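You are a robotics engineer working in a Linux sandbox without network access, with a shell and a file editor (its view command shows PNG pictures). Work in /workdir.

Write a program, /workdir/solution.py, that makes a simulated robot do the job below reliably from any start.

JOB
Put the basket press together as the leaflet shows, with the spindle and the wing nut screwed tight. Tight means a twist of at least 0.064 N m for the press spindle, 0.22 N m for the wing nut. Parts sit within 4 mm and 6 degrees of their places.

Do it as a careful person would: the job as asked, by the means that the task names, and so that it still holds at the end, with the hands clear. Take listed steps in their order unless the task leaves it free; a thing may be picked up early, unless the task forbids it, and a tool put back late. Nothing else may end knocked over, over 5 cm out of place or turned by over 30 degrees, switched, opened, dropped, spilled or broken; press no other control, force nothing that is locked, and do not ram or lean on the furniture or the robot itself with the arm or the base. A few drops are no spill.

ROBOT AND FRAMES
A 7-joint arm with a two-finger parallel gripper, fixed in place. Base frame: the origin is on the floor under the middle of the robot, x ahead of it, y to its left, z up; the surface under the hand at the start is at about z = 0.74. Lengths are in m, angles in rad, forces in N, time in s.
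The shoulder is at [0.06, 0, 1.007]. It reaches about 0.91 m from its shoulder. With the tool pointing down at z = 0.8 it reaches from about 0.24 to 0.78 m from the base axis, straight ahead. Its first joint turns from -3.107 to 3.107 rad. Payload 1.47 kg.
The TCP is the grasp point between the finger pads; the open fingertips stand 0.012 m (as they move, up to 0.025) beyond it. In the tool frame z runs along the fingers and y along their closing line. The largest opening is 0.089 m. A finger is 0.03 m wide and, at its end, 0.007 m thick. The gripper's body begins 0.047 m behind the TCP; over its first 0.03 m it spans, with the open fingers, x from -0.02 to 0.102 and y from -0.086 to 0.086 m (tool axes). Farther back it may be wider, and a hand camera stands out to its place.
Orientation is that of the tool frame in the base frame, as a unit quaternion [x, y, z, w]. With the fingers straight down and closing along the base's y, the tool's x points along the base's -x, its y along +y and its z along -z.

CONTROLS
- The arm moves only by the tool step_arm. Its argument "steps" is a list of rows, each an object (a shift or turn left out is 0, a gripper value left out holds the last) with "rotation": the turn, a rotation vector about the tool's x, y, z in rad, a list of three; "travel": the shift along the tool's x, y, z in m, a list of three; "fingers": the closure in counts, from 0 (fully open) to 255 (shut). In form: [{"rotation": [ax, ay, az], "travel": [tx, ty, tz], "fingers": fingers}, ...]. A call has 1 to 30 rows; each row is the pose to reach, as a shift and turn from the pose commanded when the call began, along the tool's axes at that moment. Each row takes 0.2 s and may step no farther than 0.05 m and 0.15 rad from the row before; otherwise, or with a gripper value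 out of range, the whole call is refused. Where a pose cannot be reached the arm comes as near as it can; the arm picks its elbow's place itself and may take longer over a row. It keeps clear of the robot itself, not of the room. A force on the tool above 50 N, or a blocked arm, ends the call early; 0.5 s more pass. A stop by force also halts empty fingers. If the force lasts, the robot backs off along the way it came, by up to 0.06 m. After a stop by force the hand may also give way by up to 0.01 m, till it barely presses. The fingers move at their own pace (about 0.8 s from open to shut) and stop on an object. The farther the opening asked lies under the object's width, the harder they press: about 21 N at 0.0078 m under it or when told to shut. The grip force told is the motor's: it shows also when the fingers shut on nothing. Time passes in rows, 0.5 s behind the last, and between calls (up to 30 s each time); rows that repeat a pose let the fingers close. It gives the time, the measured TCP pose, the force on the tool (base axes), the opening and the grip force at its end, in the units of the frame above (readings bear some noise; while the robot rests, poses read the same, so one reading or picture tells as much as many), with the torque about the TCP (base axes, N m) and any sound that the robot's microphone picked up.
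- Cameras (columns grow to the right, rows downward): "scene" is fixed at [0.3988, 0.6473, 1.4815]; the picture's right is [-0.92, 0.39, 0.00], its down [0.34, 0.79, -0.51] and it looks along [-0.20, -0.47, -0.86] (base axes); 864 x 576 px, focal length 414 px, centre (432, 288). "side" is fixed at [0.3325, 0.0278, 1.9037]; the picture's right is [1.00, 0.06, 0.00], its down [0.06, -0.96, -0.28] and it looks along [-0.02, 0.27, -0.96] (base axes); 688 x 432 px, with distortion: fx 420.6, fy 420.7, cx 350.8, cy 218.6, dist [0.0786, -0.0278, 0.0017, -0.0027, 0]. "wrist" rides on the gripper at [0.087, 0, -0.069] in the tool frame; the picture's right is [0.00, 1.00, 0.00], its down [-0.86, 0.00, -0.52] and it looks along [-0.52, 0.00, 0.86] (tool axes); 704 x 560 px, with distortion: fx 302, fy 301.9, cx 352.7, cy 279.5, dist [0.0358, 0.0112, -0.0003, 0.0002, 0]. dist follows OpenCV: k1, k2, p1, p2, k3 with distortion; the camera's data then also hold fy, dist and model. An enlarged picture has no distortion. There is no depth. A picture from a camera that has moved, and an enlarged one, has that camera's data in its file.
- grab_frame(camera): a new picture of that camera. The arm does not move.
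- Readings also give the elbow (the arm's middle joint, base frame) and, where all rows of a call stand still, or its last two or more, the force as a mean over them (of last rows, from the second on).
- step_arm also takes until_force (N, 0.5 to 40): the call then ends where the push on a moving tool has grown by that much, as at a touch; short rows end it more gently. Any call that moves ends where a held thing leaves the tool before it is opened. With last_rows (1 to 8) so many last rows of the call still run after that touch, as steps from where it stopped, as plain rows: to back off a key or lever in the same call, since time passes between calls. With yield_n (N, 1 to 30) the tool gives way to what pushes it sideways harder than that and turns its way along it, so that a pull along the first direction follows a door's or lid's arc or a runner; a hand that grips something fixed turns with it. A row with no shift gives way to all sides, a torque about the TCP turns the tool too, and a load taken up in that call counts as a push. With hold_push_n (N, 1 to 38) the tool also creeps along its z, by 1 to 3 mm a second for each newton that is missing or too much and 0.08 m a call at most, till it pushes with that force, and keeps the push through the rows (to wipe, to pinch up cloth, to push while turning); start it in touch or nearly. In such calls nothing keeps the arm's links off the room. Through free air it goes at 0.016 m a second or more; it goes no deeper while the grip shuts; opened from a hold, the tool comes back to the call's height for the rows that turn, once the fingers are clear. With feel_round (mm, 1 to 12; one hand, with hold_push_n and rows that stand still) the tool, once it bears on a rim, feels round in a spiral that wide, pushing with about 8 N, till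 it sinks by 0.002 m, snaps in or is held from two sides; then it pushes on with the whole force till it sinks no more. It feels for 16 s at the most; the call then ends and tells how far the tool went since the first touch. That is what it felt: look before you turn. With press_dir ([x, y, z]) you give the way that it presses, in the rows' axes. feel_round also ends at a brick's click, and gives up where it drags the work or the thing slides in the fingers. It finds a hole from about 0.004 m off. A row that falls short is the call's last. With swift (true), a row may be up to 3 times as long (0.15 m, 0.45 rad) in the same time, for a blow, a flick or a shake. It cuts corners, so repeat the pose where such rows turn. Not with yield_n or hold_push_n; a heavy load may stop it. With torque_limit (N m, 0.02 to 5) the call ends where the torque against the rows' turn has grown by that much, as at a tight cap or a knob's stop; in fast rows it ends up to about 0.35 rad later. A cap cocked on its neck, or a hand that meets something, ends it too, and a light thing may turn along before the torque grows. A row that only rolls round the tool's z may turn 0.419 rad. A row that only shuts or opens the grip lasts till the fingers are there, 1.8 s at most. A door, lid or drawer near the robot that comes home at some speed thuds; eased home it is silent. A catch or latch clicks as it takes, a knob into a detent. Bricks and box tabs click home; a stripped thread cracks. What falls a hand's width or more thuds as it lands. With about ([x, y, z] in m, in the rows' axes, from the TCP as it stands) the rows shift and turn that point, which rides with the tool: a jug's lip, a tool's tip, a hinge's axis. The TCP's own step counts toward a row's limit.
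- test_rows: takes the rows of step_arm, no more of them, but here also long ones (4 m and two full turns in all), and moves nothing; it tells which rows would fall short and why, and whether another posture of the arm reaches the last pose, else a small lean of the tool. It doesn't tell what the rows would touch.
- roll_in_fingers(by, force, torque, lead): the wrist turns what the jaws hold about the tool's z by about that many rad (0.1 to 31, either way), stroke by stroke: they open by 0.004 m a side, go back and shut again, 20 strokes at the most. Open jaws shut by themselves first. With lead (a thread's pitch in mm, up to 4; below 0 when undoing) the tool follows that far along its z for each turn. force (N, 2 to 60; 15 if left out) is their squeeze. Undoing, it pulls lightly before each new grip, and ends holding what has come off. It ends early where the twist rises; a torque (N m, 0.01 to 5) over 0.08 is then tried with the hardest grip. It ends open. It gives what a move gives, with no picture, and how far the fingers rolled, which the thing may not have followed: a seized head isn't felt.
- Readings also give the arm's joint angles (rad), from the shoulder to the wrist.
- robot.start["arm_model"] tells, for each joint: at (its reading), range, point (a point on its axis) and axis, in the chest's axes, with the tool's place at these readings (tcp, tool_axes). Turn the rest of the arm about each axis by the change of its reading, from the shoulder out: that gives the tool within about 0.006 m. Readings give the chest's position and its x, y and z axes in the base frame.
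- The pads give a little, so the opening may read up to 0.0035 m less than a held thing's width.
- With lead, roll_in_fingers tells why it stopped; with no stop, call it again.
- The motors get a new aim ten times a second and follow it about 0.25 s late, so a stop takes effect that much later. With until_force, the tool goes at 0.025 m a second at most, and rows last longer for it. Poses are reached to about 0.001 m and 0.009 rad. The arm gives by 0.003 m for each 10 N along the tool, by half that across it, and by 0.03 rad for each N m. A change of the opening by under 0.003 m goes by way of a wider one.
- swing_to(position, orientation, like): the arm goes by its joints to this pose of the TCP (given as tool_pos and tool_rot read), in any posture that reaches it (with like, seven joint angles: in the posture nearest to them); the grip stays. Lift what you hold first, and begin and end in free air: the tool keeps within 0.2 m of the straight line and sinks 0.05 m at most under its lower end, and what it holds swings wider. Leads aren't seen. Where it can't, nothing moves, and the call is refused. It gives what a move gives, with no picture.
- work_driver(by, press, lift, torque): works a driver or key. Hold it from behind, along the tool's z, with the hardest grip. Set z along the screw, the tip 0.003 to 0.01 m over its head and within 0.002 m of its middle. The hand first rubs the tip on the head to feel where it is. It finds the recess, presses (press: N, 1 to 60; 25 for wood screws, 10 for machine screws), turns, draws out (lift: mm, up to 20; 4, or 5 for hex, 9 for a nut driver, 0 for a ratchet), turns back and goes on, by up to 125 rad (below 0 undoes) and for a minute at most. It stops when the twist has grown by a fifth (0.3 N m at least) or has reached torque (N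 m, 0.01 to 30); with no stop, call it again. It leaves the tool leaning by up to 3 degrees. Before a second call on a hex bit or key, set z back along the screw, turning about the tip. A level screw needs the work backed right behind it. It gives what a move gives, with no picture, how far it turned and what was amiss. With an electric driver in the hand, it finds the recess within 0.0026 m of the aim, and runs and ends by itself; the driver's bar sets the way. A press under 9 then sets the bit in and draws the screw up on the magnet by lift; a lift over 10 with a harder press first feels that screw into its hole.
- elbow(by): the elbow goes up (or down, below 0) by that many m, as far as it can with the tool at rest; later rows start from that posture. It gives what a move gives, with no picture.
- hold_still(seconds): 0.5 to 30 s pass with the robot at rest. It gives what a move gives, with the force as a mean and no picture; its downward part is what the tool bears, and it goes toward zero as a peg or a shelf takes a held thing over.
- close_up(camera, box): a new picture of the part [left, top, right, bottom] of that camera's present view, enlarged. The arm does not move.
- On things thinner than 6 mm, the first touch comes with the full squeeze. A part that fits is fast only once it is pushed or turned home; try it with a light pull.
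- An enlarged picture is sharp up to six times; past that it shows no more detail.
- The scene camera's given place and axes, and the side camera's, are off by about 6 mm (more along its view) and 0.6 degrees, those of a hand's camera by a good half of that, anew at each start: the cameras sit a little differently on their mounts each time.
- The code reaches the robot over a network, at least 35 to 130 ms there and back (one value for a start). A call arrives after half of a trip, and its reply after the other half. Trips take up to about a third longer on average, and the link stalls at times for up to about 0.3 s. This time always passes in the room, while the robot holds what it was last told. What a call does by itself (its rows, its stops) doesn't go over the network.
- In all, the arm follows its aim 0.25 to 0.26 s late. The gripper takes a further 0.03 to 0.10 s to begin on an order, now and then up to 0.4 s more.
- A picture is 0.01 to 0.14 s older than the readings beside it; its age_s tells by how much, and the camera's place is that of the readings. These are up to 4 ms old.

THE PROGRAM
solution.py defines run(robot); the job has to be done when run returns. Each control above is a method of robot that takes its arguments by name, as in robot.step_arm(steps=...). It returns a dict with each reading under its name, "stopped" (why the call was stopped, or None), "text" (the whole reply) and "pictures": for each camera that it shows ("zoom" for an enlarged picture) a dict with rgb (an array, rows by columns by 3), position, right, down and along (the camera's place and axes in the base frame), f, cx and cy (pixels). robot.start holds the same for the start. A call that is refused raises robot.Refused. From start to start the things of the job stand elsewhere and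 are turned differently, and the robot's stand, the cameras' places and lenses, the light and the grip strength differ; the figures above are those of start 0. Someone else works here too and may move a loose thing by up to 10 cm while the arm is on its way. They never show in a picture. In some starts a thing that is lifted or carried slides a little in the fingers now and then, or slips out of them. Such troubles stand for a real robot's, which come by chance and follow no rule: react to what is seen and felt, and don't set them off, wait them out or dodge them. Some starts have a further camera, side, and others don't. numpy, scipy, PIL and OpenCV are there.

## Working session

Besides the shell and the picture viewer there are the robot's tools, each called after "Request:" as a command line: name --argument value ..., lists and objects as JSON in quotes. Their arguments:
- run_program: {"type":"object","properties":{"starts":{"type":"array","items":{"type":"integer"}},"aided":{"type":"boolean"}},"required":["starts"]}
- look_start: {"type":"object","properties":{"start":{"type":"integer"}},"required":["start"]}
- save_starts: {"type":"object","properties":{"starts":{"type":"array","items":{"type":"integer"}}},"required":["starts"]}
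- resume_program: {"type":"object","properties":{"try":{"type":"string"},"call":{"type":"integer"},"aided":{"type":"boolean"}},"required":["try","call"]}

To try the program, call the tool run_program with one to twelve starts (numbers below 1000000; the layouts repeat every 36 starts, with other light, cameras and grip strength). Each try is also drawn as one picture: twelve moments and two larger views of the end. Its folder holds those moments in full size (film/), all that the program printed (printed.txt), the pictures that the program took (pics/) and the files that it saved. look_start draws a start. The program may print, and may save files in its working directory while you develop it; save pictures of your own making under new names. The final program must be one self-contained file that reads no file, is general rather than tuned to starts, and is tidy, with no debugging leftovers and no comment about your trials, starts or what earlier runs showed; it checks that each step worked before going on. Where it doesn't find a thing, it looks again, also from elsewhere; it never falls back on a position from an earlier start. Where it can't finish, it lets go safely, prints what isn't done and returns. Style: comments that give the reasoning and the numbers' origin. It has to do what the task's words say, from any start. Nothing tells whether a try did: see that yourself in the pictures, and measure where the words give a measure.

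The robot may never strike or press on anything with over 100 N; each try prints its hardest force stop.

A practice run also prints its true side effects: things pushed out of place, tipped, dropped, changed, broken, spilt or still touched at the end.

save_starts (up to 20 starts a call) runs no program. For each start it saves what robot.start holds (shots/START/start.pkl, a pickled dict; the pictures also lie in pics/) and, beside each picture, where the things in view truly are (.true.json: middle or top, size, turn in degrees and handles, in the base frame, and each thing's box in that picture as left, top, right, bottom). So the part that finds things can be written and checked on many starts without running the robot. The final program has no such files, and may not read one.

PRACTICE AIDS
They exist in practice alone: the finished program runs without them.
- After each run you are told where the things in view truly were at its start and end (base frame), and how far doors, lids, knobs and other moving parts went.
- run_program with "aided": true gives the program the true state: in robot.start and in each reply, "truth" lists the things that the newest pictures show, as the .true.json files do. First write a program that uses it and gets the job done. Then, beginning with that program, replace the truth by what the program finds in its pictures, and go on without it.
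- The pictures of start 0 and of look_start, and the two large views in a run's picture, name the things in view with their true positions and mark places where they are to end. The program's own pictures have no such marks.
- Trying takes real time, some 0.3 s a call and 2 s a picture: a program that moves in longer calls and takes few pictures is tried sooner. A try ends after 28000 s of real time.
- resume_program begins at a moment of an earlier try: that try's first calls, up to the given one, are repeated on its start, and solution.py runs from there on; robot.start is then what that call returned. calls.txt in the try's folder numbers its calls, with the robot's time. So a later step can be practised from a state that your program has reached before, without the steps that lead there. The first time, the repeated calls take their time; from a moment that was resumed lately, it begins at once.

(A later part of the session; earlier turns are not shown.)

```bash
cd /workdir; cat dev/src/10_geometry.py dev/src/20_parts.py
```

```text
import collections
import contextlib
import copy
import functools
import itertools

import cv2
import numpy as np
from scipy.ndimage import distance_transform_edt, gaussian_filter1d, map_coordinates
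from scipy.optimize import least_squares
from scipy.spatial.transform import Rotation

PI = np.pi
UP = np.array([0.0, 0.0, 1.0])


# ---------------------------------------------------------------------------
# Poses (4 x 4 matrices) and solids
# ---------------------------------------------------------------------------

def turn(axis, angle):
    """Rotation matrix about the x (0), y (1) or z (2) axis."""
    return Rotation.from_rotvec(np.eye(3)[axis] * angle).as_matrix()


def pose(p=(0, 0, 0), R=np.eye(3)):
    T = np.eye(4)
    T[:3, :3], T[:3, 3] = R, p
    return T


def upright(p, yaw=0.0):
    return pose(p, turn(2, yaw))


def spin(angle):
    return upright((0, 0, 0), angle)


def shifted(T, by):
    return pose(T[:3, 3] + by, T[:3, :3])


def at_height(T, z):
    return shifted(T, (z - T[2, 3]) * UP)


def inverse(T):
    return pose(-T[:3, :3].T @ T[:3, 3], T[:3, :3].T)


def apply(T, points):
    return np.asarray(points) @ T[:3, :3].T + T[:3, 3]


def rotvec(R):
    return Rotation.from_matrix(R[:3, :3]).as_rotvec()


def yaw_of(T):
    return np.arctan2(T[1, 0] - T[0, 1], T[0, 0] + T[1, 1])


def lean_of(T):
    return np.arccos(np.clip(T[2, 2], -1, 1))


def wrap(angle, period=2 * PI):
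    return (angle + period / 2) % period - period / 2


def level(angle):
    """Level unit vector with this heading."""
    return np.array([np.cos(angle), np.sin(angle), 0.0])


def length(v):
    return np.linalg.norm(v, axis=-1)


def apart(A, B):
    """Level distance between two poses."""
    return length(A[:2, 3] - B[:2, 3])


def close(A, B, shift, angle):
    """Whether two poses differ by less than this shift and this angle."""
    return length(A[:3, 3] - B[:3, 3]) < shift and length(rotvec(inverse(A) @ B)) < angle


def ramp(x, low, high):
    return np.clip((x - low) / (high - low), 0, 1)


CUBE = np.array(list(itertools.product((-1, 1), repeat=3)))
DRUM = np.array([level(k * PI / 8) + z * UP for k in range(16) for z in (-1, 1)])


class Solids:
    """A set of boxes and tubes, for clearances and for what hides what.

    Each has a pose, three half sizes and, for a tube, the radius of the middle of its wall (below 0
    for a box); the first half size of a tube is half its wall. skin holds points on the surfaces.
    """

    def __init__(self, poses=(), halves=(), radii=(), skin=()):
        self.poses, self.halves = np.reshape(poses, (-1, 4, 4)), np.reshape(halves, (-1, 3))
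        self.radii, self.skin = np.reshape(radii, -1), np.reshape(skin, (-1, 3))

    def __add__(self, other):
        return joined([self, other])

    def at(self, T):
        return Solids(T @ self.poses, self.halves, self.radii, apply(T, self.skin))

    def lowest(self, T):
        """The height of the lowest point, with the set at T."""
        return (self.skin @ T[2, :3]).min() + T[2, 3]

    def near(self, points, within):
        """Those solids that may come within this distance of the points."""
        centres = self.poses[:, :3, 3]
        sizes = self.halves + np.maximum(self.radii, 0)[:, None] * [1, 1, 0]
        reach = np.einsum('nij,nj->ni', abs(self.poses[:, :3, :3]), sizes) + within
        keep = ((centres + reach > points.min(0)) & (centres - reach < points.max(0))).all(1)
        return Solids(self.poses[keep], self.halves[keep], self.radii[keep])

    def distance(self, points):
        """Distance of each point from the nearest solid, below 0 inside one."""
        local = self.poses[:, :3, :3].transpose(0, 2, 1) @ (points.T - self.poses[:, :3, 3:])
        tubes = self.radii >= 0
        local[tubes, 0] = np.sqrt(local[tubes, 0] ** 2 + local[tubes, 1] ** 2) - self.radii[tubes, None]
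        local[tubes, 1] = 0
        out = abs(local) - self.halves[..., None]
        return (np.sqrt((np.maximum(out, 0) ** 2).sum(1)) + np.minimum(out.max(1), 0)).min(0, initial=1)

    def gap(self, other, most=0.03):
        """The least distance from another set, or most if it is more."""
        for one, points in ((self, other.skin), (other, self.skin)):
            if len(one.skin):
                points = points[((points > one.skin.min(0) - most) & (points < one.skin.max(0) + most)).all(1)]
                if len(points):
                    most = min(most, one.near(points, most).distance(points).min())
        return most

    def hide(self, points, eye):
        """Which of the points can't be seen from eye: each ray is walked in steps that skip no solid."""
        solids = self.near(np.vstack([points, eye]), 0)
        ways = length(eye - points)
        rays = (eye - points) / ways[:, None]
        gone = np.full(len(points), 0.002)
        hidden = np.zeros(len(points), bool)
        for _ in range(40):
            live = ~hidden & (gone < ways)
            gap = solids.distance(points[live] + gone[live, None] * rays[live])
            hidden[live] = gap < -0.0002
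            gone[live] += np.maximum(gap, 0.0015)
        return hidden

    def corners(self):
        """For each solid, the points that span its hull."""
        for T, half, radius in zip(self.poses, self.halves, self.radii):
            yield apply(T, CUBE * half if radius < 0 else DRUM * [radius + half[0], radius + half[0], half[2]])


def joined(sets):
    sets = [Solids(), *sets]
    return Solids(*(np.concatenate([getattr(one, name) for one in sets])
                    for name in ('poses', 'halves', 'radii', 'skin')))


def spaced(low, high, pitch=0.012):
    return np.linspace(low, high, int(np.ceil((high - low) / pitch)) + 1)


def spans(ranges):
    """Rows of a lower and an upper bound; a single number stands for minus and plus that."""
    return np.array([(-one, one) if np.isscalar(one) else sorted(one) for one in ranges])


def box(xs, ys, zs):
    bounds = spans([xs, ys, zs])
    grid = np.array(list(itertools.product(*(spaced(*pair) for pair in bounds))))
    return Solids(pose(bounds.mean(1)), np.ptp(bounds, axis=1) / 2, -1, grid[(grid[..., None] == bounds).any((1, 2))])


def tube(radius, bottom, top, bore=0.0):
    wall = (radius - bore) / 2 if bore else radius
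    skin = [r * level(angle) + z * UP for r in spaced(bore, radius) for z in spaced(bottom, top)
            if r == radius or z in (bottom, top) for angle in np.linspace(0, 2 * PI, int(r * 600) + 6)]
    return Solids(pose((bottom + top) / 2 * UP), (wall, wall, (top - bottom) / 2), radius - wall, skin)


# ---------------------------------------------------------------------------
# The kit. Sizes were measured in enlarged pictures; each part's origin is the middle of its
# underside, with z up as the leaflet shows it.
# ---------------------------------------------------------------------------

TABLE = 0.74                       # as the task gives it; the calibration corrects what is seen of it
FLOOR = 0.045                      # of the pan, above the table
SOCKET_RING, SOCKET_TOP = 0.062, 0.067
STAVE_SHOULDER, STAVE_TOP = 0.094, 0.110
RACK_FLOOR, RACK_TOP = 0.006, 0.028
RACK_HOLES = [(0.046 * (i - 2.5), y) for i in range(6) for y in (-0.032, 0.032)]
STAND_FLOOR, STAND_TOP = 0.004, 0.040
SPINDLE_LENGTH, TAPER, CHAMFER = 0.196, 0.006, 0.003      # it is tapered at its top, chamfered at its foot
BORE = 0.0088                      # radius of the holes that go over the spindle, under their chamfers
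ROUNDED = 0.0007                   # by so much a rounded corner shifts the edge that one sees
PITCH = 0.003                      # of the spindle's thread
SPINDLE_LOOSE, SPINDLE_HOME = 0.0403, 0.0293       # the height of its foot in the pan, set in and screwed down
NUT_LOOSE = 0.2103                 # the height of the wing nut where the thread begins
SURE = 0.5                         # a part's edges find a support of 0.6 to 0.9 where it is, up to 0.45 in clutter


def circle(radius, z, ridge=False):
    """Samples of an edge: a row for each, with its place, its direction and whether it is a bright line."""
    angles = np.linspace(0, 2 * PI, int(np.clip(radius * 1500, 20, 100)), endpoint=False)
    c, s, one = np.cos(angles), np.sin(angles), np.ones_like(angles)
    return np.c_[radius * c, radius * s, z * one, -s, c, 0 * one, ridge * one]


def line(*corners, pitch=0.004, ridge=False):
    """Samples of the straight edges from corner to corner."""
    rows = []
    for a, b in zip(np.array(corners[:-1], float), np.array(corners[1:], float)):
        count = max(2, int(length(b - a) / pitch))
        for share in np.arange(1, count + 1) / (count + 1):
            rows.append(np.r_[a + share * (b - a), (b - a) / length(b - a), ridge])
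    return np.array(rows)


def frame(x, y, z, **how):
    return line((-x, -y, z), (x, -y, z), (x, y, z), (-x, y, z), (-x, -y, z), **how)


def posts(x, y, bottom, top, **how):
    return np.vstack([line((i, j, bottom), (i, j, top), **how) for i in (-x, x) for j in (-y, y)])


def moved(edges, T):
    return np.c_[apply(T, edges[:, :3]), edges[:, 3:6] @ T[:3, :3].T, edges[:, 6]]


def both_ways(edges):
    return np.vstack([edges, moved(edges, spin(PI))])


class Shape:
    """A part's solids and edges, and how to spot it: by its colour at the height of its main face.

    flanks are round walls (radius and height of the lower rim, then of the upper), whose outline depends
    on the view; period is the turn after which the part looks the same (0: it is round); blur is what it
    takes to make its outline smooth; sure is the support above which it is taken to be there.
    """

    def __init__(self, solids, edges, colour, face, flanks=(), period=0.0, blur=0.0005, sure=SURE):
        self.solids, self.edges, self.flanks, self.period = solids, np.vstack(edges), flanks, period
        self.colour, self.face, self.blur, self.sure = colour, face, blur, sure
        self.radius, self.height = length(solids.skin[:, :2]).max(), solids.skin[:, 2].max()
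        self.outline = Solids(solids.poses, solids.halves + UP, solids.radii)      # as it is seen from above, at z = 0
        self.standing, self.rest = self, np.eye(4)

    def edges_from(self, eye):
        edges = [self.edges]
        for lower, bottom, upper, top in self.flanks:
            at_eye = lower + (upper - lower) * (eye[2] - bottom) / (top - bottom)
            if abs(at_eye) < length(eye[:2]):
                for angle in np.arctan2(eye[1], eye[0]) + np.arccos(at_eye / length(eye[:2])) * np.array([1, -1]):
                    edges.append(line(lower * level(angle) + bottom * UP, upper * level(angle) + top * UP,
                                      pitch=0.004 if lower == upper else 0.001))
        return np.vstack(edges)


class Fallen(Shape):
    """A long part that lies along x with its foot ahead, turned by roll about its length.

    rest is the frame of the standing part in this one.
    """

    def __init__(self, standing, roll, width, height, colour, **more):
        rest = pose((standing.height / 2, 0, height / 2), turn(1, -PI / 2) @ turn(2, roll))
        super().__init__(standing.solids.at(rest), [moved(standing.edges, rest)], colour, height, period=PI, **more)
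        self.outline = self.solids.at(pose(-height / 2 * UP))
        self.standing, self.rest, self.width = standing, rest, width

    def edges_from(self, eye):
        return moved(self.standing.edges_from(apply(inverse(self.rest), eye)), self.rest)


def socket_pose(k):
    """Of a stave in socket k, in the pan's frame, whose x points along the spout."""
    return spin(k * PI / 6) @ upright((SOCKET_RING, 0, FLOOR), PI / 2)


def ring_shape(radius, height, colour):
    return Shape(tube(radius, 0, height),
                 [circle(radius, height - ROUNDED), circle(radius, ROUNDED), circle(BORE, height - 0.0018)],
                 colour, height, [(radius, 0, radius, height)])


PAN = Shape(
    tube(0.098, 0, FLOOR - 0.002) + tube(0.1, 0.04, 0.059, bore=0.0958) + box((0.1, 0.124), 0.012, (0, 0.056))
    + tube(0.0708, 0.04, SOCKET_TOP - 0.001, bore=0.0535)
    + joined(box((0.085, 0.106), 0.012, (0, 0.02)).at(spin(foot)) for foot in (PI / 3, PI, -PI / 3)),
    [circle(0.1, 0.059), circle(0.0958, 0.059), circle(0.0083, FLOOR - 0.001)]
    + [moved(frame(0.0132, 0.0082, SOCKET_TOP - FLOOR, pitch=0.006, ridge=True), socket_pose(k)) for k in range(12)],
    'red', 0.055, period=2 * PI)
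DISC = Shape(
    tube(0.0505, 0, 0.003) + tube(0.014, 0, 0.024),
    [circle(0.0505, 0), circle(0.0505, 0.003), circle(0.014, 0.024 - ROUNDED), circle(BORE, 0.022)],
    'bright', 0.003, [(0.014, 0.003, 0.014, 0.024)])
SURE_IN_PAN = {DISC: 0.72}         # the empty pan's rings pass for its edges with a support of up to 0.66
FOLLOWER = Shape(
    tube(0.054, 0, 0.016) + tube(0.021, 0, 0.074),
    [circle(0.054, 0.016), circle(0.054, ROUNDED), circle(0.021, 0.074 - ROUNDED), circle(BORE, 0.072)],
    'wood', 0.016, [(0.021, 0.016, 0.021, 0.074)])
BLOCK = ring_shape(0.026, 0.022, 'brown')
WASHER = ring_shape(0.0188, 0.012, 'yellow')
HOOP = Shape(
    tube(0.069, 0, 0.015, bore=0.066) + box((0.069, 0.098), 0.007, (0.002, 0.013))
    + box((-0.098, -0.069), 0.007, (0.002, 0.013)),
    [circle(radius, z) for radius in (0.066, 0.069) for z in (0, 0.015)]
    + [both_ways(line((0.07, -0.007, z), (0.098, -0.007, z), (0.098, 0.007, z), (0.07, 0.007, z), pitch=0.003))
       for z in (0.002, 0.013)],
    'dark', 0.008, period=PI)
WING = [(0.015, 0.024), (0.032, 0.04), (0.044, 0.04), (0.044, 0.028)]       # a wing's back, from the hub outward
NUT = Shape(
    tube(0.015, 0, 0.026) + box(0.03, 0.004, (0.008, 0.024)) + box((0.032, 0.044), 0.004, (0.026, 0.04))
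    + box((-0.044, -0.032), 0.004, (0.026, 0.04)),
    [circle(0.015, 0.026 - ROUNDED), circle(0.0084, 0.026), circle(0.015, ROUNDED)]
    + [both_ways(line(*[(x, y, z) for x, z in WING], pitch=0.003)) for y in (-0.004, 0.004)]
    + [both_ways(line((0.044, -0.004, 0.04), (0.044, 0.004, 0.04), pitch=0.002))],
    'red', 0.028, [(0.015, 0, 0.015, 0.026)], period=PI)
STAVE = Shape(      # the foot is chamfered for 3 mm, the tenon for its last 6 mm
    box(0.011, 0.006, (0.003, STAVE_SHOULDER)) + box(0.011, 0.0025, (STAVE_SHOULDER, 0.104))
    + box(0.009, 0.001, (0, STAVE_TOP)),
    [posts(0.011, 0.006, 0.003, STAVE_SHOULDER, pitch=0.006), frame(0.011, 0.006, 0.003, pitch=0.002),
     frame(0.011, 0.006, STAVE_SHOULDER, pitch=0.003), frame(0.009, 0.001, STAVE_TOP, pitch=0.004)]
    + [line((0.011 * i, 0.0025 * j, STAVE_SHOULDER), (0.011 * i, 0.0025 * j, 0.104), (0.009 * i, 0.001 * j, STAVE_TOP),
            pitch=0.002) for i in (-1, 1) for j in (-1, 1)],
    'brown', STAVE_SHOULDER, period=PI)
RACK = Shape(
    box(0.143, 0.055, (0, RACK_TOP)),
    [frame(0.143, 0.055, z, pitch=0.008) for z in (0, RACK_TOP)]
    + [moved(frame(0.012, 0.007, RACK_TOP, pitch=0.006), pose((*hole, 0))) for hole in RACK_HOLES],
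    'wood', RACK_TOP, period=PI)
STAND = Shape(
    box(0.04, 0.04, (0, STAND_TOP)),
    [frame(0.04, 0.04, 0), frame(0.04, 0.04, STAND_TOP), posts(0.04, 0.04, 0, STAND_TOP)],
    'wood', STAND_TOP, period=PI / 2)
SPINDLE = Shape(
    tube(0.0079, CHAMFER, SPINDLE_LENGTH - TAPER) + tube(0.0045, 0, SPINDLE_LENGTH),
    [circle(0.0049, SPINDLE_LENGTH), circle(0.0049, 0), circle(0.0079, CHAMFER)], 'bright', SPINDLE_LENGTH,
    [(0.0079, CHAMFER, 0.0079, SPINDLE_LENGTH - TAPER), (0.0079, SPINDLE_LENGTH - TAPER, 0.0049, SPINDLE_LENGTH)])
# Grey on grey, the outline of the spindle is faint when it lies on the table.
FALLEN_SPINDLE = Fallen(SPINDLE, 0, 0.016, 0.016, 'rough', blur=2 / 3 * PITCH, sure=0.85 * SURE)
FALLEN = [Fallen(STAVE, PI / 2, 0.022, 0.012, 'brown'), Fallen(STAVE, 0, 0.012, 0.022, 'brown'), FALLEN_SPINDLE]


def spindle_end(taper):
    """The outline of the last 9 mm of the fallen spindle, with the end's face at the origin and facing x."""
    side = [(0, 0.0049, 0), *((-back, radius, 0) for back, radius
                              in zip(np.arange(taper, 0.0091, PITCH / 2), itertools.cycle((0.0079, 0.0067))))]
    return line(*(np.array(side[::-1]) * [1, -1, 1]), *side, pitch=0.0005)


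# ---------------------------------------------------------------------------
# The hand and the arm
# ---------------------------------------------------------------------------

SHOULDER = np.array([0.06, 0.0, 1.007])
OPEN = 0.089
PINCH = 0.003      # the pads press hardest so far behind the fingertips: about this point a held part swings
FLIP = np.diag([1.0, -1.0, -1.0])
# The wrist camera in the tool frame, as the task gives it: its axes are right, down and along.
MOUNT = pose((0.0867, 0, -0.0693), np.array([[0, 1, 0], [-0.8556, 0, -0.5176], [-0.5176, 0, 0.8556]]).T)
PICTURE, FOCUS = (704, 560), 302
# From arm_model: the wrist's centre lies so far behind the TCP and so far aside; the two links' lengths.
WRIST_BACK, WRIST_ASIDE, UPPER_ARM, FOREARM = 0.247, 0.076, 0.298, 0.351


def fingertip(width):
    """How far the fingertips stand beyond the TCP: they ride on links of 55 mm (12 mm open, 25 mm shut)."""
    return np.sqrt(0.055 ** 2 - (0.0355 - (OPEN - width) / 2) ** 2) - 0.030


# A finger from its tip on back, in stretches: half its breadth, its thickness, and where the stretch begins and ends.
PADS = ((0.015, 0.007, 0, 0.02), (0.015, 0.013, 0.02, 0.038))
LINKS = ((0.018, 0.034, 0.038, 0.07),)                     # with room to spare
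LINKS_AS_SEEN = ((0.015, 0.013, 0.038, 0.048), (0.014, 0.018, 0.048, 0.054), (0.014, 0.026, 0.054, 0.06),
                 (0.014, 0.042, 0.06, 0.075))


@functools.lru_cache(None)
def finger_solids(width, links=LINKS):
    """Both fingers in the tool frame."""
    tip = fingertip(width)
    return joined(box(half, (side * width / 2, side * (width / 2 + thick)), (tip - front, tip - back))
                  for side in (-1, 1) for half, thick, front, back in PADS + links)


PALM_AS_SEEN = box((-0.02, 0.021), 0.06, (-0.044, -0.09))
# The palm, the camera with its bracket, the gripper's body with the housing on its back, and the wrist.
HAND = (box((-0.02, 0.04), 0.06, (-0.047, -0.09)) + box((0.04, 0.108), 0.05, (-0.047, -0.105))
        + box((-0.065, 0.045), 0.055, (-0.09, -0.15)) + tube(0.05, -0.29, -0.15))


def hand_pose(p, yaw, tilt=0.0):
    """Fingers down, the camera on the side that yaw points to; a tilt swings the fingertips that way."""
    return pose(p, turn(2, yaw) @ FLIP @ turn(1, tilt))


def polar(p):
    """Distance and heading of a point from the arm's first axis."""
    return length(p[:2] - SHOULDER[:2]), np.arctan2(p[1] - SHOULDER[1], p[0] - SHOULDER[0])


def cartesian(distance, heading, z):
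    return SHOULDER * [1, 1, 0] + distance * level(heading) + z * UP


def wrist_of(T):
    behind = T[:3, 3] - WRIST_BACK * T[:3, 2]
    out = behind - SHOULDER
    out -= (out @ T[:3, 2]) * T[:3, 2]
    return behind - WRIST_ASIDE * out / length(out)


def slack(T):
    """How much farther the arm could stretch at this pose."""
    return UPPER_ARM + FOREARM - length(wrist_of(T) - SHOULDER)


def forearm_line(T):
    """Points along the forearm, with the elbow up."""
    wrist = wrist_of(T)
    span = min(length(wrist - SHOULDER), UPPER_ARM + FOREARM - 1e-6)
    along = (wrist - SHOULDER) / length(wrist - SHOULDER)
    across = UP - along[2] * along
    ahead = (span ** 2 + UPPER_ARM ** 2 - FOREARM ** 2) / (2 * span)
    elbow = SHOULDER + ahead * along + np.sqrt(max(0, UPPER_ARM ** 2 - ahead ** 2)) * across / length(across)
    return np.linspace(wrist, elbow, 12)


def roll_of(T):
    """How far the hand is turned against the arm, anticlockwise from above; 0 with the camera outward."""
    return wrap(yaw_of(T[:3, :3] @ FLIP) - polar(T[:3, 3])[1])


def to_joint_like(T):
    """A pose as distance, heading, height, roll and lean: straight lines in these suit the arm."""
    (distance, heading), roll = polar(T[:3, 3]), roll_of(T)
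    return np.r_[distance, heading, T[2, 3], roll, rotvec(turn(2, -heading - roll) @ T[:3, :3] @ FLIP)]


def from_joint_like(c):
    return pose(cartesian(*c[:3]), turn(2, c[1] + c[3]) @ Rotation.from_rotvec(c[4:]).as_matrix() @ FLIP)
```

```bash
cd /workdir; cat dev/src/30_vision.py
```

```text
# ---------------------------------------------------------------------------
# Seeing: colours say roughly where a part is, its edges say exactly
# ---------------------------------------------------------------------------

FAINT = 0.012      # the weakest edge that counts, in log brightness a pixel: some three times the grain
BURNT = 260        # the top of the scale less the grain, plus the 10 that View adds


class View:
    """A picture of the wrist camera. error (shift, turn) is how the camera really sits on its mount."""

    def __init__(self, picture, width, error):
        axes = np.array([picture['right'], picture['down'], picture['along']]).T
        self.told = pose(picture['position'], Rotation.from_matrix(axes).as_matrix())
        self.tool = self.told @ inverse(MOUNT)
        self.pinch = apply(self.tool, (fingertip(width) - PINCH) * UP)
        self.f = picture['f']
        self.centre = np.array([picture['cx'], picture['cy']]) - 0.5
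        self.size = np.array(picture['rgb'].shape[1::-1])
        self.hand = (finger_solids(round(width, 3), LINKS_AS_SEEN) + PALM_AS_SEEN).at(self.tool)
        # Logarithms make the light's strength and cast mere offsets; the 10 calms the grain in dark places.
        self.rgb = cv2.GaussianBlur(picture['rgb'].astype('f4'), (0, 0), 0.8) + 10
        red, green, blue = np.log(self.rgb).transpose(2, 0, 1)
        self.image = np.dstack([(red + green + blue) / 3, red - green, green - blue])
        self.slopes, self.colours = {}, None
        self.correct(error)

    def correct(self, error):
        self.camera = self.told @ pose(error[:3], Rotation.from_rotvec(error[3:]).as_matrix())
        self.eye = self.camera[:3, 3]

    def pixels(self, points):
        local = (points - self.eye) @ self.camera[:3, :3]
        return local[..., :2] / np.maximum(local[..., 2:], 1e-3) * self.f + self.centre

    def shows(self, pixels):
        return ((pixels > 3) & (pixels < self.size - 4)).all(-1)

    def scale(self, point):
        """Pixels to the metre at this point."""
        return self.f / max(0.03, (point - self.eye) @ self.camera[:3, 2])

    def normals(self, edges):
        along = self.pixels(edges[..., :3] + 1e-4 * edges[..., 3:6]) - self.pixels(edges[..., :3])
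        return along[..., ::-1] * [-1, 1] / (length(along)[..., None] + 1e-12)

    def octave(self, point, blur):
        """The octave of blur that comes nearest to so many metres at this point."""
        return int(np.clip(np.round(np.log2(blur * self.scale(point))), 0, 3))

    def slope(self, octave):
        """The structure tensor (xx, xy, yy) of the picture, blurred by 2 ** octave pixels."""
        if octave not in self.slopes:
            image = cv2.GaussianBlur(self.image, (0, 0), 2.0 ** octave)
            down, right = np.gradient(image * 2.0 ** octave, axis=(0, 1))
            tensor = np.dstack([(right * right).sum(2), (right * down).sum(2), (down * down).sum(2)])
            self.slopes[octave] = cv2.GaussianBlur(tensor, (0, 0), 0.7 * 2.0 ** octave)
        return self.slopes[octave]

    def mask(self, solids, grown):
        """The pixels that these solids cover, and so many more all round."""
        mask = np.zeros(self.size[::-1], 'u1')
        for corners in solids.corners():
            if ((corners - self.eye) @ self.camera[:3, 2]).min() > 0:
                cv2.fillConvexPoly(mask, cv2.convexHull(np.clip(self.pixels(corners), -1e4, 1e4).astype('i4')), 1)
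        return cv2.dilate(mask, np.ones((2 * grown + 1,) * 2)) > 0


def sample(image, pixels):
    """The image at these pixels (an array with one or two leading axes), 0 outside."""
    grid = np.atleast_3d(pixels.astype('f4').T).T if pixels.ndim < 3 else pixels.astype('f4')
    values = cv2.remap(image, np.ascontiguousarray(grid), None, cv2.INTER_LINEAR)
    return values.reshape(pixels.shape[:-1] + image.shape[2:])


def seen_edges(shape, T, view, others):
    """The part's edges (in its own frame) that the view shows when it stands at T."""
    edges = shape.edges_from(apply(inverse(T), view.eye))
    edges = edges[view.shows(view.pixels(apply(T, edges[:, :3])))]
    if not len(edges):
        return edges
    return edges[~(shape.solids.at(T) + others + view.hand).hide(apply(T, edges[:, :3]), view.eye)]


def edges_in(views, shape, T, others):
    """Pairs of a view and the edges that it shows, for the views that show any."""
    seen = [(view, seen_edges(shape, T, view, others)) for view in views]
    return [(view, edges) for view, edges in seen if len(edges)]


def find_edges(view, edges, within):
    """For each edge sample, the offset (pixels, along its normal) and strength of the picture's edge there."""
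    pixels, normals = view.pixels(edges[:, :3]), view.normals(edges)
    steps = np.arange(-within - 3, within + 3.01, 0.5)
    across = pixels[:, None] + steps[:, None] * normals[:, None]
    along = normals[:, None, ::-1] * [-1, 1]
    # Plain values here: on logarithms a blurred edge would seem shifted to its dark side.
    profile = sum(sample(view.rgb, across + k * along) for k in (-1.5, 0, 1.5))
    profile /= profile.mean(1, keepdims=True) + 1e-6
    light = profile.mean(2)
    strength = length(np.gradient(np.dstack([light, 1.5 * np.diff(profile)]), 0.5, axis=1))
    ridge = gaussian_filter1d(light, 1.5, axis=1) - gaussian_filter1d(light, 4, axis=1)
    strength = np.where(edges[:, 6:] > 0, np.maximum(ridge, 0), strength)
    left, middle, right = strength[:, :-2], strength[:, 1:-1], strength[:, 2:]
    steps = steps[1:-1]
    peaks = (middle >= left) & (middle >= right) & (abs(steps) <= within)
    best = (np.sqrt(middle) * peaks * np.exp(-0.5 * (steps / within) ** 2)).argmax(1)[:, None]
    a, b, c, peak = (np.take_along_axis(x, best, 1)[:, 0] for x in (left, middle, right, peaks))
    offset = steps[best[:, 0]] + 0.5 * np.clip(0.5 * (a - c) / (a - 2 * b + c - 1e-9), -1, 1)
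    return pixels + offset[:, None] * normals, normals, b * peak * view.shows(pixels)


def nudged(T, step, frame):
    """T shifted and turned by step: six numbers, along and about the axes of frame."""
    return frame @ pose(step[:3], Rotation.from_rotvec(step[3:6]).as_matrix()) @ inverse(frame) @ T


def agreement(view, edges, shifts, octave):
    """For each shift and edge sample, how well the picture has an edge of that direction there (-1 to 1).

    It saturates, so a faint edge counts nearly as a strong one, and grain or clutter gives 0 on average.
    """
    xx, xy, yy = sample(view.slope(octave), view.pixels(edges[..., :3] + shifts[:, None])).transpose(2, 0, 1)
    x, y = np.moveaxis(view.normals(edges), -1, 0)
    return (2 * (x * x * xx + 2 * x * y * xy + y * y * yy) - xx - yy) / (xx + yy + (2 * FAINT) ** 2)


def search(shape, T, views, others, ranges, frame=None, step=0.002):
    """Try all poses on a grid within six ranges of T; the one whose edges lie best on the pictures'."""
    frame = pose(T[:3, 3]) if frame is None else frame
    extent = apply(inverse(frame) @ T, shape.edges[:, :3])
    levers = [1, 1, 1] + [length(np.cross(axis, extent)).max() for axis in np.eye(3)]
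    grids = [np.linspace(low, high, 2 * int(np.ceil((high - low) / 2 * lever / step)) + 1)
             for (low, high), lever in zip(spans(ranges), levers)]
    shifts = np.array(list(itertools.product(*grids[:3]))) @ frame[:3, :3].T
    seen = [(view, edges[::1 + len(edges) // 400]) for view, edges in edges_in(views, shape, T, others)]
    best, best_score = T, 0
    for turns in itertools.product(*grids[3:]):
        turned, score = nudged(T, np.r_[0, 0, 0, turns], frame), np.zeros(len(shifts))
        for view, edges in seen:
            score += agreement(view, moved(edges, turned), shifts, view.octave(T[:3, 3], 0.6 * step)).sum(1)
        if score.max() > best_score:
            best, best_score = shifted(turned, shifts[score.argmax()]), score.max()
    return best


def support_of(shape, T, seen):
    """How well the pictures bear out the edges seen of a part at T: 0 for none, 1 for all of them."""
    scores = [agreement(view, moved(edges, T), np.zeros((1, 3)), view.octave(T[:3, 3], shape.blur))[0]
              for view, edges in seen]
    return sum(score.sum() for score in scores) / max(25, sum(map(len, scores)))


def refine(shape, T, views, others, free, frame=None, within=0.003, error=None):
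    """Fit the part's edges to the pictures. free says how far each of the pose's six numbers may well be off.

    Returns the pose and its support. With error (changed in place), the camera's seat on its mount is fitted too.
    """
    frame = pose(T[:3, 3]) if frame is None else frame
    spreads = np.r_[free, [0.005] * 3 + [0.01] * 3] if error is not None else np.array(free, float)
    used = np.flatnonzero(spreads)
    total = np.zeros(len(spreads))

    def misses(step, found):
        if error is not None:
            for view in views:
                view.correct(error + step[6:])
        moved_to = nudged(T, step, frame)
        return np.concatenate([((view.pixels(apply(moved_to, edges[:, :3])) - pixels) * normals).sum(1)
                               for (view, edges), (pixels, normals, _) in zip(seen, found)])

    for share in (1, 0.7, 0.5, 0.35, 0.25, 0.2, 0.2):
        if share in (1, 0.5):
            seen = edges_in(views, shape, T, others)
        if not seen:
            return T, 0.0
        widths = [max(1.5, share * within * view.scale(T[:3, 3])) for view, _ in seen]
        found = [find_edges(view, moved(edges, T), width) for (view, edges), width in zip(seen, widths)]
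        strong = np.concatenate([strength > FAINT for _, _, strength in found])
        width = np.concatenate([np.full(len(edges), w) for (_, edges), w in zip(seen, widths)])
        miss = misses(0 * total, found)
        slopes = np.array([(misses(1e-6 * np.eye(len(total))[i], found) - miss) / 1e-6 for i in used]).T
        prior = np.diag(4 / spreads[used] ** 2)      # neighbouring samples err alike, so each counts for less
        step = np.zeros(len(total))
        for _ in range(5):
            weights = strong / (1 + ((miss + slopes @ step[used]) / (0.35 * width)) ** 2)
            step[used] = -np.linalg.solve(slopes.T @ (slopes * weights[:, None]) + prior,
                                          slopes.T @ (weights * miss) + prior @ total[used])
        T, total = nudged(T, step, frame), total + step
        if error is not None:
            error += step[6:]
    return T, support_of(shape, T, seen)


def likeliest(fits, gain):
    """Of these fits, the likeliest first, a later one is believed only if its support is better by gain."""
    return fits[np.argmax([support - k * gain for k, (_, support) in enumerate(fits)])]


def colours_of(view, table):
    """How much each pixel looks like each of the kit's colours, from its tint against the table's.

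    In log(R/G), log(G/B) from the table's: red paint (0.5 and up, 0.1), brass (0.2, 0.5 and up), oak
    (0.35, 0.4), pale wood (0.19, 0.2), floor and leaflet (0.12, 0.12 at most), steel (0, 0).
    """
    if view.colours is None:
        light, a, b = (view.image - np.r_[0, table].astype('f4')).transpose(2, 0, 1)
        hand = view.mask(view.hand, 4)
        # In strong light the red of wood is the first to reach the top of the scale. Where the green does
        # too, a pixel may be pale wood or steel, but is not to be taken for the table.
        a = np.where((view.rgb[..., 0] > BURNT) & (b < 0.42), np.maximum(a, b), a)
        burnt = (view.rgb[..., :2] > BURNT).all(2)
        tint = np.maximum(abs(a), abs(b))
        grey = ((tint < 0.04) & ~hand).astype('f4')
        grey *= abs(light - np.median(light[grey > 0] if grey.any() else light)) < 0.3
        span = (view.size // 8 | 1).tolist()
        lighter = light - cv2.blur(light * grey, span) / (cv2.blur(grey, span) + 1e-6)
        red, yellow = ramp(a - b, 0.18, 0.3), ramp(b - a, 0.14, 0.26)
        warm = np.minimum(a, b) * (1 - red) * (1 - yellow)
        # A thread's shading runs both along and across it; a seam's or an edge's only across.
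        xx, xy, yy = cv2.GaussianBlur(view.slope(0), (0, 0), 1.5).transpose(2, 0, 1)
        crossed = np.sqrt(np.maximum(xx + yy - np.hypot(xx - yy, 2 * xy), 0) / 2)
        view.colours = dict(
            seen=~hand, red=red, yellow=yellow, brown=ramp(warm, 0.21, 0.27),
            wood=np.maximum(ramp(warm, 0.115, 0.15), burnt * (1 - yellow)),
            bright=np.maximum(ramp(lighter, 0.06, 0.16), burnt) * ramp(-tint, -0.13, -0.09),
            dark=ramp(-lighter, 0.1, 0.4) * ramp(-tint, -0.13, -0.09),
            rough=ramp(crossed, 0.4 * FAINT, 0.9 * FAINT) * ramp(-tint, -0.13, -0.09),
            bare=ramp(-tint, -0.06, -0.04) * (abs(lighter) < 0.25) * ~burnt)
        view.colours = {name: (values * ~hand).astype('f4') for name, values in view.colours.items()}
    return view.colours


CELL = 0.003       # of the maps of the table
MAP_X, MAP_Y = np.arange(-0.3, 1.15, CELL), np.arange(-1.0, 1.1, CELL)     # all that the arm could reach in front


def map_of(views, table, colour, z, hiding):
    """The mean of a colour over the views, on the level plane at z, where the hiding solids don't cover it."""
    points = np.dstack(np.meshgrid(MAP_X, MAP_Y, [z], indexing='ij')).reshape(len(MAP_X), len(MAP_Y), 3)
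    total, count = 0, 0
    for view in views:
        colours = colours_of(view, table)
        seen = colours['seen'] * ~view.mask(hiding, 3)
        values = sample(np.dstack([colours[colour] * seen, seen]), view.pixels(points))
        total, count = total + values[..., 0], count + values[..., 1]
    return total / np.maximum(count, 0.5)


def candidates(shape, views, table, hiding, likely, z=TABLE, count=4):
    """Poses at height z at which the part's colour fills its outline and stops there: (score, pose), the best first.

    likely weighs the map's cells.
    """
    colour = map_of(views, table, shape.colour, z + shape.face, hiding)
    steps = np.arange(-int(shape.radius / CELL) - 8, int(shape.radius / CELL) + 9) * CELL
    cells = np.array(list(itertools.product(steps, steps, [0])))
    yaws = np.arange(0, shape.period, max(0.1, 0.008 / shape.radius)) if 0 < shape.period <= PI else [0.0]
    scores = []
    for yaw in yaws:
        gap = shape.outline.at(spin(yaw)).distance(cells).reshape(len(steps), -1)
        inside, around = gap < 0.001, (gap > 0.007) & (gap < 0.02)
        scores.append(cv2.filter2D(colour, -1, inside / inside.sum() - around / around.sum()))
    score, turned = np.max(scores, 0) * likely, np.argmax(scores, 0)
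    found = []
    while len(found) < count and score.max() > 0.2:
        i, j = np.unravel_index(score.argmax(), score.shape)
        found.append((score[i, j], upright((MAP_X[i], MAP_Y[j], z), yaws[turned[i, j]])))
        score[np.hypot(MAP_X[:, None] - MAP_X[i], MAP_Y - MAP_Y[j]) < min(shape.radius + 0.01, 0.07)] = 0
    return found


GRAIN = 0.004      # of the voxels in which a fallen part is looked for


def guesses(shape, views, voxels, stain):
    """Poses in any attitude at which a part fills the stained voxels and has its edges on the pictures'.

    Many are drawn at random; ever fewer of the best are then bettered in ever smaller random steps.
    Returns the best that differ, as (score, pose).
    """
    random, middle = np.random.default_rng(0), pose(shape.height / 2 * UP)
    body = random.uniform(shape.solids.skin.min(0), shape.solids.skin.max(0), (5000, 3))
    body = apply(inverse(middle), body[shape.solids.distance(body) < 0][:48])
    edges = moved(random.permutation(shape.edges)[:100], inverse(middle))
    levers = np.array([length(np.cross(axis, body)).max() for axis in np.eye(3)])

    def scores(R, p, blur):
        R, p = R.transpose(0, 2, 1), p[:, None]
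        score = map_coordinates(stain, ((body @ R + p - voxels[0, 0, 0]) / GRAIN).T, order=1, cval=-2).mean(0)
        for view in views if blur else []:
            posed = np.dstack([edges[:, :3] @ R + p, edges[:, 3:6] @ R])
            score += agreement(view, posed, np.zeros((1, 3)), view.octave(p[0, 0], blur)).mean(1) / len(views)
        return score

    weights = np.maximum(stain.ravel(), 0.001) ** 3
    R = Rotation.from_quat(random.normal(size=(100000, 4))).as_matrix()
    p = random.choice(voxels.reshape(-1, 3), len(R), p=weights / weights.sum())
    p -= np.einsum('nij,nj->ni', R, random.choice(body, len(R)))
    best = scores(R, p, 0)
    for count, step, blur in (5000, 0.006, 0), (2500, 0.004, 0.003), (800, 0.002, 0.0015), (250, 0.001, 0.001):
        keep = np.argsort(-best)[:count]
        R, p, best = R[keep], p[keep], scores(R[keep], p[keep], blur)
        for _ in range(30):
            turns, shifts = step * random.uniform(0, 1.4, (count, 1)) * random.normal(size=(2, count, 3))
            turned = R @ Rotation.from_rotvec(turns / levers).as_matrix()
            score = scores(turned, p + shifts, blur)
            better = score > best
            R[better], p[better], best[better] = turned[better], (p + shifts)[better], score[better]
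    found, telling = [], slice(0 if shape.period else 2, 3)        # the axes that tell two attitudes apart
    for k in np.argsort(-best):
        if all(length(p[k] - p[i]) > 0.005 or abs(np.diag(R[k].T @ R[i]))[telling].min() < 0.96 for i in found):
            found.append(k)
    return [(best[k], pose(p[k], R[k]) @ inverse(middle)) for k in found[:8]]
```

```bash
cd /workdir; cat dev/src/40_bench.py
```

```text
# ---------------------------------------------------------------------------
# What stands where
# ---------------------------------------------------------------------------

class Thing:
    """A part, the rack or the stand.

    seat is its pose in its base (a thing, the arm, or None for the table), depth how far it sticks in there.
    """

    def __init__(self, name, shape):
        self.name, self.shape = name, shape
        self.tried = []                # the tool's poses with which it was to be taken, since it last was
        self.put(None)

    @property
    def known(self):
        return self.seat is not None and (not isinstance(self.base, Thing) or self.base.known)

    @property
    def pose(self):
        return self.seat if self.base is None else self.base.pose @ self.seat

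    @property
    def middle(self):
        return apply(self.pose, self.shape.height / 2 * UP)

    def put(self, seat, base=None, depth=0.0):
        self.seat, self.base, self.depth = seat, base, depth


SEATED_PLAY = [0.0015, 0.0015, 0.003, 0.03, 0.03, 0.03]        # how far a part in its seat may well be off
VOXEL = 5 * CELL


def by_shoulder(shape, T, views):
    """A fallen stave looks alike from both ends but for its shoulder: turn T to where that shows."""
    edges = shape.edges
    marks = edges[(edges[:, 2] > shape.height - 0.001) & (abs(edges[:, 0] + 0.044) < 0.0055)]
    shifts = np.outer(np.linspace(-0.002, 0.002, 9), T[:3, 0])
    ends = [T, T @ spin(PI)]
    scores = [sum(agreement(view, moved(marks, end), shifts, 0).sum(1) for view in views).max() for end in ends]
    log('ends', len(marks), len(views), *scores)  #dev
    return ends[np.argmax(scores)]


def by_taper(T, views):
    """A fallen spindle looks alike from both ends but for its taper: turn T so. views show the end ahead and the other."""
    shifts = np.array(list(itertools.product(*[spaced(-0.008, 0.008, 0.00025)] * 2, [0])))
    ends = [T @ spin(angle) @ pose((SPINDLE_LENGTH / 2, 0, FALLEN_SPINDLE.height / 2)) for angle in (0, PI)]
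    ahead, behind = (np.subtract(*(agreement(view, moved(spindle_end(taper), end), shifts, 0).mean(1).max()
                                   for taper in (TAPER, CHAMFER))) for end, view in zip(ends, views))
    log('taper', ahead, behind)  #dev
    return T @ spin(PI * (ahead > behind))


def ways_to_lie(thing):
    """The shapes that a thing may have on the table. The spindle can't stand by itself."""
    standing = thing.shape.standing
    return [shape for shape in (standing, *FALLEN) if shape.standing is standing and shape is not SPINDLE]


class Bench:
    """All that is known of the table: the kit, and the room that other things take up."""

    def __init__(self):
        self.pan, self.rack, self.stand = Thing('pan', PAN), Thing('rack', RACK), Thing('stand', STAND)
        self.disc, self.hoop = Thing('drain disc', DISC), Thing('hoop', HOOP)
        self.follower, self.spindle = Thing('follower', FOLLOWER), Thing('spindle', SPINDLE)
        self.washer, self.nut = Thing('washer', WASHER), Thing('wing nut', NUT)
        self.blocks = [Thing('block', BLOCK) for _ in range(2)]
        self.staves = [Thing('stave', STAVE) for _ in RACK_HOLES]
        for stave, hole in zip(self.staves, RACK_HOLES):
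            stave.put(pose((*hole, RACK_FLOOR)), self.rack, RACK_TOP - RACK_FLOOR)
        self.spindle.put(pose(STAND_FLOOR * UP), self.stand, STAND_TOP - STAND_FLOOR)
        # Large things first: once they are found, their colour can't be taken for a smaller one's.
        self.things = [self.pan, self.rack, self.follower, self.stand, self.hoop, self.disc, self.nut, self.washer,
                       *self.blocks, self.spindle, *self.staves]
        self.tint = self.table = self.room = None

    def within(self, thing):
        return [other for other in self.things if other.base is thing]

    def solids(self, *but):
        return joined(thing.shape.solids.at(thing.pose) for thing in self.things
                      if thing.known and thing not in but and thing.base not in but)

    def whole(self, thing):
        """The shape of a thing with all that it holds."""
        shape = copy.copy(thing.shape)
        for part in self.within(thing):
            shape.solids = shape.solids + part.shape.solids.at(part.seat)
            shape.edges = np.vstack([shape.edges, moved(part.shape.edges, part.seat)])
            shape.flanks = [*shape.flanks, *(flank + part.seat[2, 3] * np.array([0, 1, 0, 1])
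                                             for flank in part.shape.flanks)]
        return shape

    def fit(self, thing, T, views, within, rise=0.0):
        """The best pose near T of a thing that stands on the table, and its support."""
        shape, others = self.whole(thing), self.solids(thing)
        seen = edges_in(views, shape, T, others)
        views = [view for view, _ in sorted(seen, key=lambda pair: -len(pair[1]) * pair[0].scale(T[:3, 3]))[:3]]
        turns = shape.period / 2 if thing is self.nut else min(within / shape.radius, shape.period / 2)
        T = search(shape, T, views, others, [within, within, 0, 0, 0, turns])
        if rise:
            T = search(shape, T, views, others, [0.006, 0.006, rise, 0, 0, 0])
        free = [0.004, 0.004, rise, 0, 0, turns]
        if shape.standing is STAVE and thing.shape in FALLEN:
            T = by_shoulder(shape, refine(shape, T, views, others, free)[0], views)
        return refine(shape, T, views, others, free)

    def fit_held(self, thing, view, hold):
        """The pose of a held part that reaches so far into the fingers, and its support.

        Between the pads it can slide down and swing about the closing line; the nut can also turn on its hub.
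        A slide toward the camera would hardly show, so none is looked for.
        """
        T, shape, others = view.tool @ thing.seat, thing.shape, self.solids(thing)
        jaws, swing = upright(view.pinch, np.arctan2(view.tool[1, 1], view.tool[0, 1]) - PI / 2), 0.3
        if thing is self.nut:
            T, swing = search(shape, T, [view], others, [0, 0, 0, 0, 0, 0.6], T), 0.6
        slid = search(shape, T, [view], others, [0, 0, (-hold, 0.008), 0, 0, 0], jaws, 0.001)
        swung = search(shape, T, [view], others, [0, 0, (-hold, 0.008), 0, swing, 0], jaws)
        swung = search(shape, swung, [view], others, [0, 0, 0.004, 0, 0.04, 0], jaws, 0.001)
        return likeliest([refine(shape, start, [view], others, [0.001, 0.001, 0.003, 0.01, 0.05, 0.01], jaws, 0.002)
                          for start in (T, slid, swung)], 0.03)

    def fit_seated(self, thing, views, turns=0.0):
        """The pose of a part that was set into its seat, and its support. It may have stuck higher up, or askew."""
        T, shape, others = thing.pose, thing.shape, self.solids(thing)
        T = search(shape, T, views, others, [0, 0, 0, 0, 0, turns])
        stuck = search(shape, T, views, others, [0, 0, (0.004, np.clip(thing.depth, 0.02, 0.06)), 0, 0, 0], step=0.001)
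        askew = search(shape, T, views, others, [0, 0, (0.002, 0.02), 0.14, 0.14, 0])
        return likeliest([refine(shape, start, views, others, SEATED_PLAY) for start in (T, stuck, askew)], 0.06)

    def by_spout(self, T, views):
        """The pan looks the same every 30 degrees but for its spout: turn T to where that shows red."""
        spout = list(itertools.product((0.112, 0.118), (-0.008, 0, 0.008), [0.052]))
        return max((T @ spin(k * PI / 6) for k in range(12)), key=lambda T: sum(
            sample(colours_of(view, self.tint)['red'], view.pixels(apply(T, spout))).sum() for view in views))

    def likely(self):
        """Weights for the map's cells within reach: once the table is known, what seems to lie off it counts for less."""
        reach = np.hypot(MAP_X[:, None] - SHOULDER[0], MAP_Y)
        within = (reach > 0.15) & (reach < 0.98)
        if self.table is None:
            return within
        top = cv2.morphologyEx((self.table > 0).astype('u1'), cv2.MORPH_CLOSE, np.ones((5, 5)))
        return within * cv2.resize(0.5 + 0.5 * top, (len(MAP_Y), len(MAP_X)))

    def best_match(self, thing, views):
        """The likeliest pose of a thing all over these views and its support; None and 0 if nothing will do."""
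        others, best, most = self.solids(thing), (None, 0), 0
        # It can't be where a heavy thing is; a light one it may have pushed aside.
        heavy = joined(one.shape.solids.at(one.pose) for one in (self.pan, self.rack, self.stand)
                       if one.known and one is not thing)
        for score, T in candidates(thing.shape, views, self.tint, others, self.likely()):
            T, support = self.fit(thing, T, views, 0.01)
            if thing is self.pan:
                T = search(PAN, T, views, others, [0.002, 0.002, 0, 0, 0, PI / 12])
                T, support = self.fit(thing, self.by_spout(T, views), views, 0.004)
            log('cand', round(thing.shape.height, 3), score, support, T[:2, 3], yaw_of(T)) if thing.shape.standing in (STAVE, SPINDLE) and support > 0.3 else None  #dev
            if support > thing.shape.sure and support + score > most and heavy.gap(thing.shape.solids.at(T)) > -0.004:
                best, most = (T, support), support + score
        return best

    def alike(self, thing, shape):
        """The solids of the other things that have this shape's colour; brown is a kind of wood."""
        return joined(other.shape.solids.at(other.pose) for other in self.things if other is not thing
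                      and shape.colour in (other.shape.colour, other.shape.colour.replace('brown', 'wood')))

    def patches(self, thing, views, last):
        """Points to look closely at: where the thing last was, and where a view shows a patch of its colour."""
        found = [match for shape in ways_to_lie(thing) for view in views
                 for match in candidates(shape, [view], self.tint, self.alike(thing, shape), self.likely())]
        points = [last]
        for _, T in sorted(found, key=lambda match: 0.7 * apart(match[1], pose(last)) - match[0]):
            if polar(T[:3, 3])[0] < 0.85 and all(apart(T, pose(other)) > 0.08 for other in points):
                points.append(T[:3, 3])
        return points

    def stain(self, thing, views, point):
        """Voxels round a point, and how well the thing's colour bears out that it is there: 1, 0 for unseen, -2 for no."""
        shape, across = thing.shape.standing, np.arange(-0.14, 0.14, GRAIN)
        voxels = np.stack(np.meshgrid(point[0] + across, point[1] + across, TABLE + 0.12 + across, indexing='ij'), -1)
        slabs, stain = voxels.reshape(len(voxels), -1, 3), 0
        for view in views:
            colours = colours_of(view, self.tint)
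            seen = colours['seen'] * ~view.mask(self.alike(thing, shape), 2)
            own = np.maximum(colours[shape.colour], colours['rough'] * (shape.colour == 'bright'))     # steel in shade
            stain += sample((3 * own - 2) * seen, view.pixels(slabs)) / len(views)
        # It can't be in another thing, unless in a hole of the rack.
        for solids, value in (self.solids(thing), -2), (RACK.solids.at(self.rack.pose), 0):
            stain[np.array([solids.near(slab, 0).distance(slab) for slab in slabs]) < -0.001] = value
        return voxels, np.where(slabs[..., 2] < TABLE - 0.001, -2, stain).reshape(voxels.shape[:3])

    def best_anyhow(self, thing, views, point):
        """Like best_match, for a part in any attitude that these views show from near, round this point."""
        shape, others, best, most = thing.shape.standing, self.solids(thing), (None, 0), -np.inf
        middle = pose(shape.height / 2 * UP)
        for score, guess in guesses(shape, views, *self.stain(thing, views, point)):
            for T in guess, guess @ pose(shape.height * UP, FLIP):         # colour hardly tells its ends apart
                tilts = [0.005 / max(shape.radius, shape.height / 2)] * 2 + [0.005 / shape.radius * bool(shape.period)]
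                for ranges in [0.002, 0.002, 0.012, 0, 0, 0], [0.004] * 3 + tilts:
                    T = search(shape, T, views, others, ranges, T @ middle)
                T, support = refine(shape, T, views, others, [0.003] * 3 + tilts, T @ middle)
                height = shape.solids.lowest(T) - TABLE
                rests = height > -0.003 and min(others.gap(shape.solids.at(T)), height) < 0.006
                merit = score + support + 0.07 * T[2, 2]                   # it was carried upright
                log('anyhow', support, score, rests, T[:3, 3], np.degrees(lean_of(T))) if support > 0.3 else None  #dev
                if rests and support > SURE_IN_PAN.get(shape, SURE) and merit > most:
                    best, most = (T, support), merit
        return best

    def spot(self, thing, views, point=None):
        """Look for a thing on the table, standing or fallen, and round point for one that lies anyhow.

        Sets its shape and pose and tells whether it was found.
        """
        before, matches = thing.shape, []
        for shape in ways_to_lie(thing):
            thing.shape = shape
            matches.append((shape, *self.best_match(thing, views)))
        shape, T, support = max(matches, key=lambda match: match[2])
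        if point is not None:
            anyhow = self.best_anyhow(thing, views, point)
            if anyhow[1] > support + 0.06:
                shape, (T, support) = shape.standing, anyhow
        thing.shape = shape if support else before
        if support:
            thing.put(T)
        return support > 0

    def calibrate(self, views):
        """How the camera sits on its mount: so that views from all sides agree on the pan."""
        first, marks = self.pan.pose, PAN.edges[::12, :3]
        fits = [(view, *self.fit(self.pan, first, [view], 0.02, rise=0.016)) for view in views]
        fits = [(view, view.pixels(apply(T, marks))) for view, T, support in fits if support > SURE]
        if len(fits) < 4:
            return None

        def placed(x):
            return first @ upright((x[6], x[7], 0), x[8])

        def misses(x):
            for view in views:
                view.correct(x[:6])
            return np.concatenate([view.pixels(apply(placed(x), marks)) - pixels for view, pixels in fits]).ravel()

        x = least_squares(misses, np.zeros(9), x_scale=0.01, loss='soft_l1').x
        error = x[:6].copy()
        T, support = refine(PAN, placed(x), [view for view, _ in fits], Solids(), [0.003, 0.003, 0, 0, 0, 0.03],
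                            error=error)
        for view in views:
            view.correct(error)
        self.pan.put(self.by_spout(T, views))
        return error if support > SURE else None

    def take_tint(self, views):
        """The table's tint, from all round the pan."""
        around = apply(self.pan.pose, np.vstack([circle(radius, 0)[:, :3] for radius in (0.14, 0.16, 0.18)]))
        pixels = [(view, view.pixels(around)) for view in views]
        self.tint = np.median(np.vstack([sample(view.image, u)[view.shows(u), 1:] for view, u in pixels]), 0)
        for view in views:
            view.colours = None

    def map_room(self, views):
        """Whatever stands on the table and is no part of the kit: the room through which no view sees either."""
        kit = self.solids()
        heights = TABLE + np.arange(0.005, 0.45, VOXEL)
        voxels = np.stack(np.meshgrid(MAP_X[::5], MAP_Y[::5], heights, indexing='ij'), -1)
        free, seen = False, False
        for view in views:
            colours = colours_of(view, self.tint)
            table = cv2.medianBlur((colours['bare'] > 0.5).astype('u1'), 9)      # drops seams and grain
            clear = np.maximum(table, view.mask(kit, int(0.012 * view.scale(self.pan.pose[:3, 3]))) * colours['seen'])
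            pixels = view.pixels(voxels.reshape(len(voxels), -1, 3))
            free = free | (sample(clear.astype('f4'), pixels) > 0.5).reshape(voxels.shape[:3])
            seen = seen | (sample(colours['seen'], view.pixels(voxels[:, :, 0])) > 0.5)
        bare = map_of(views, self.tint, 'bare', TABLE, kit)[::5, ::5] > 0.5
        _, labels = cv2.connectedComponents(cv2.morphologyEx(bare.astype('u1'), cv2.MORPH_OPEN, np.ones((3, 3))))
        cells = np.argwhere(labels == np.bincount(labels[labels > 0]).argmax())
        top = np.zeros(bare.shape, 'u1')
        cv2.fillConvexPoly(top, cv2.boxPoints(cv2.minAreaRect(cells[:, ::-1].astype('f4'))).round().astype('i4'), 1)
        # The outermost 4 cm are left out, lest the floor beyond the edge be taken for a thing on the table.
        taken = np.logical_and.accumulate(~free, 2) & (seen & (distance_transform_edt(top) * VOXEL > 0.04))[..., None]
        self.room = (distance_transform_edt(~taken) - 0.5) * VOXEL
        self.table = distance_transform_edt(top * free[..., 0]) * VOXEL

    def table_at(self, point):
        """How far the table goes on round this point, with nothing on it but the kit."""
        return map_coordinates(self.table, (point[:2, None] - [[MAP_X[0]], [MAP_Y[0]]]) / VOXEL, order=1)[0]

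    def room_at(self, points):
        """How far these points are from things that are no part of the kit."""
        return map_coordinates(self.room, ((points - [MAP_X[0], MAP_Y[0], TABLE + 0.005]) / VOXEL).T,
                               order=1, mode='nearest')
```

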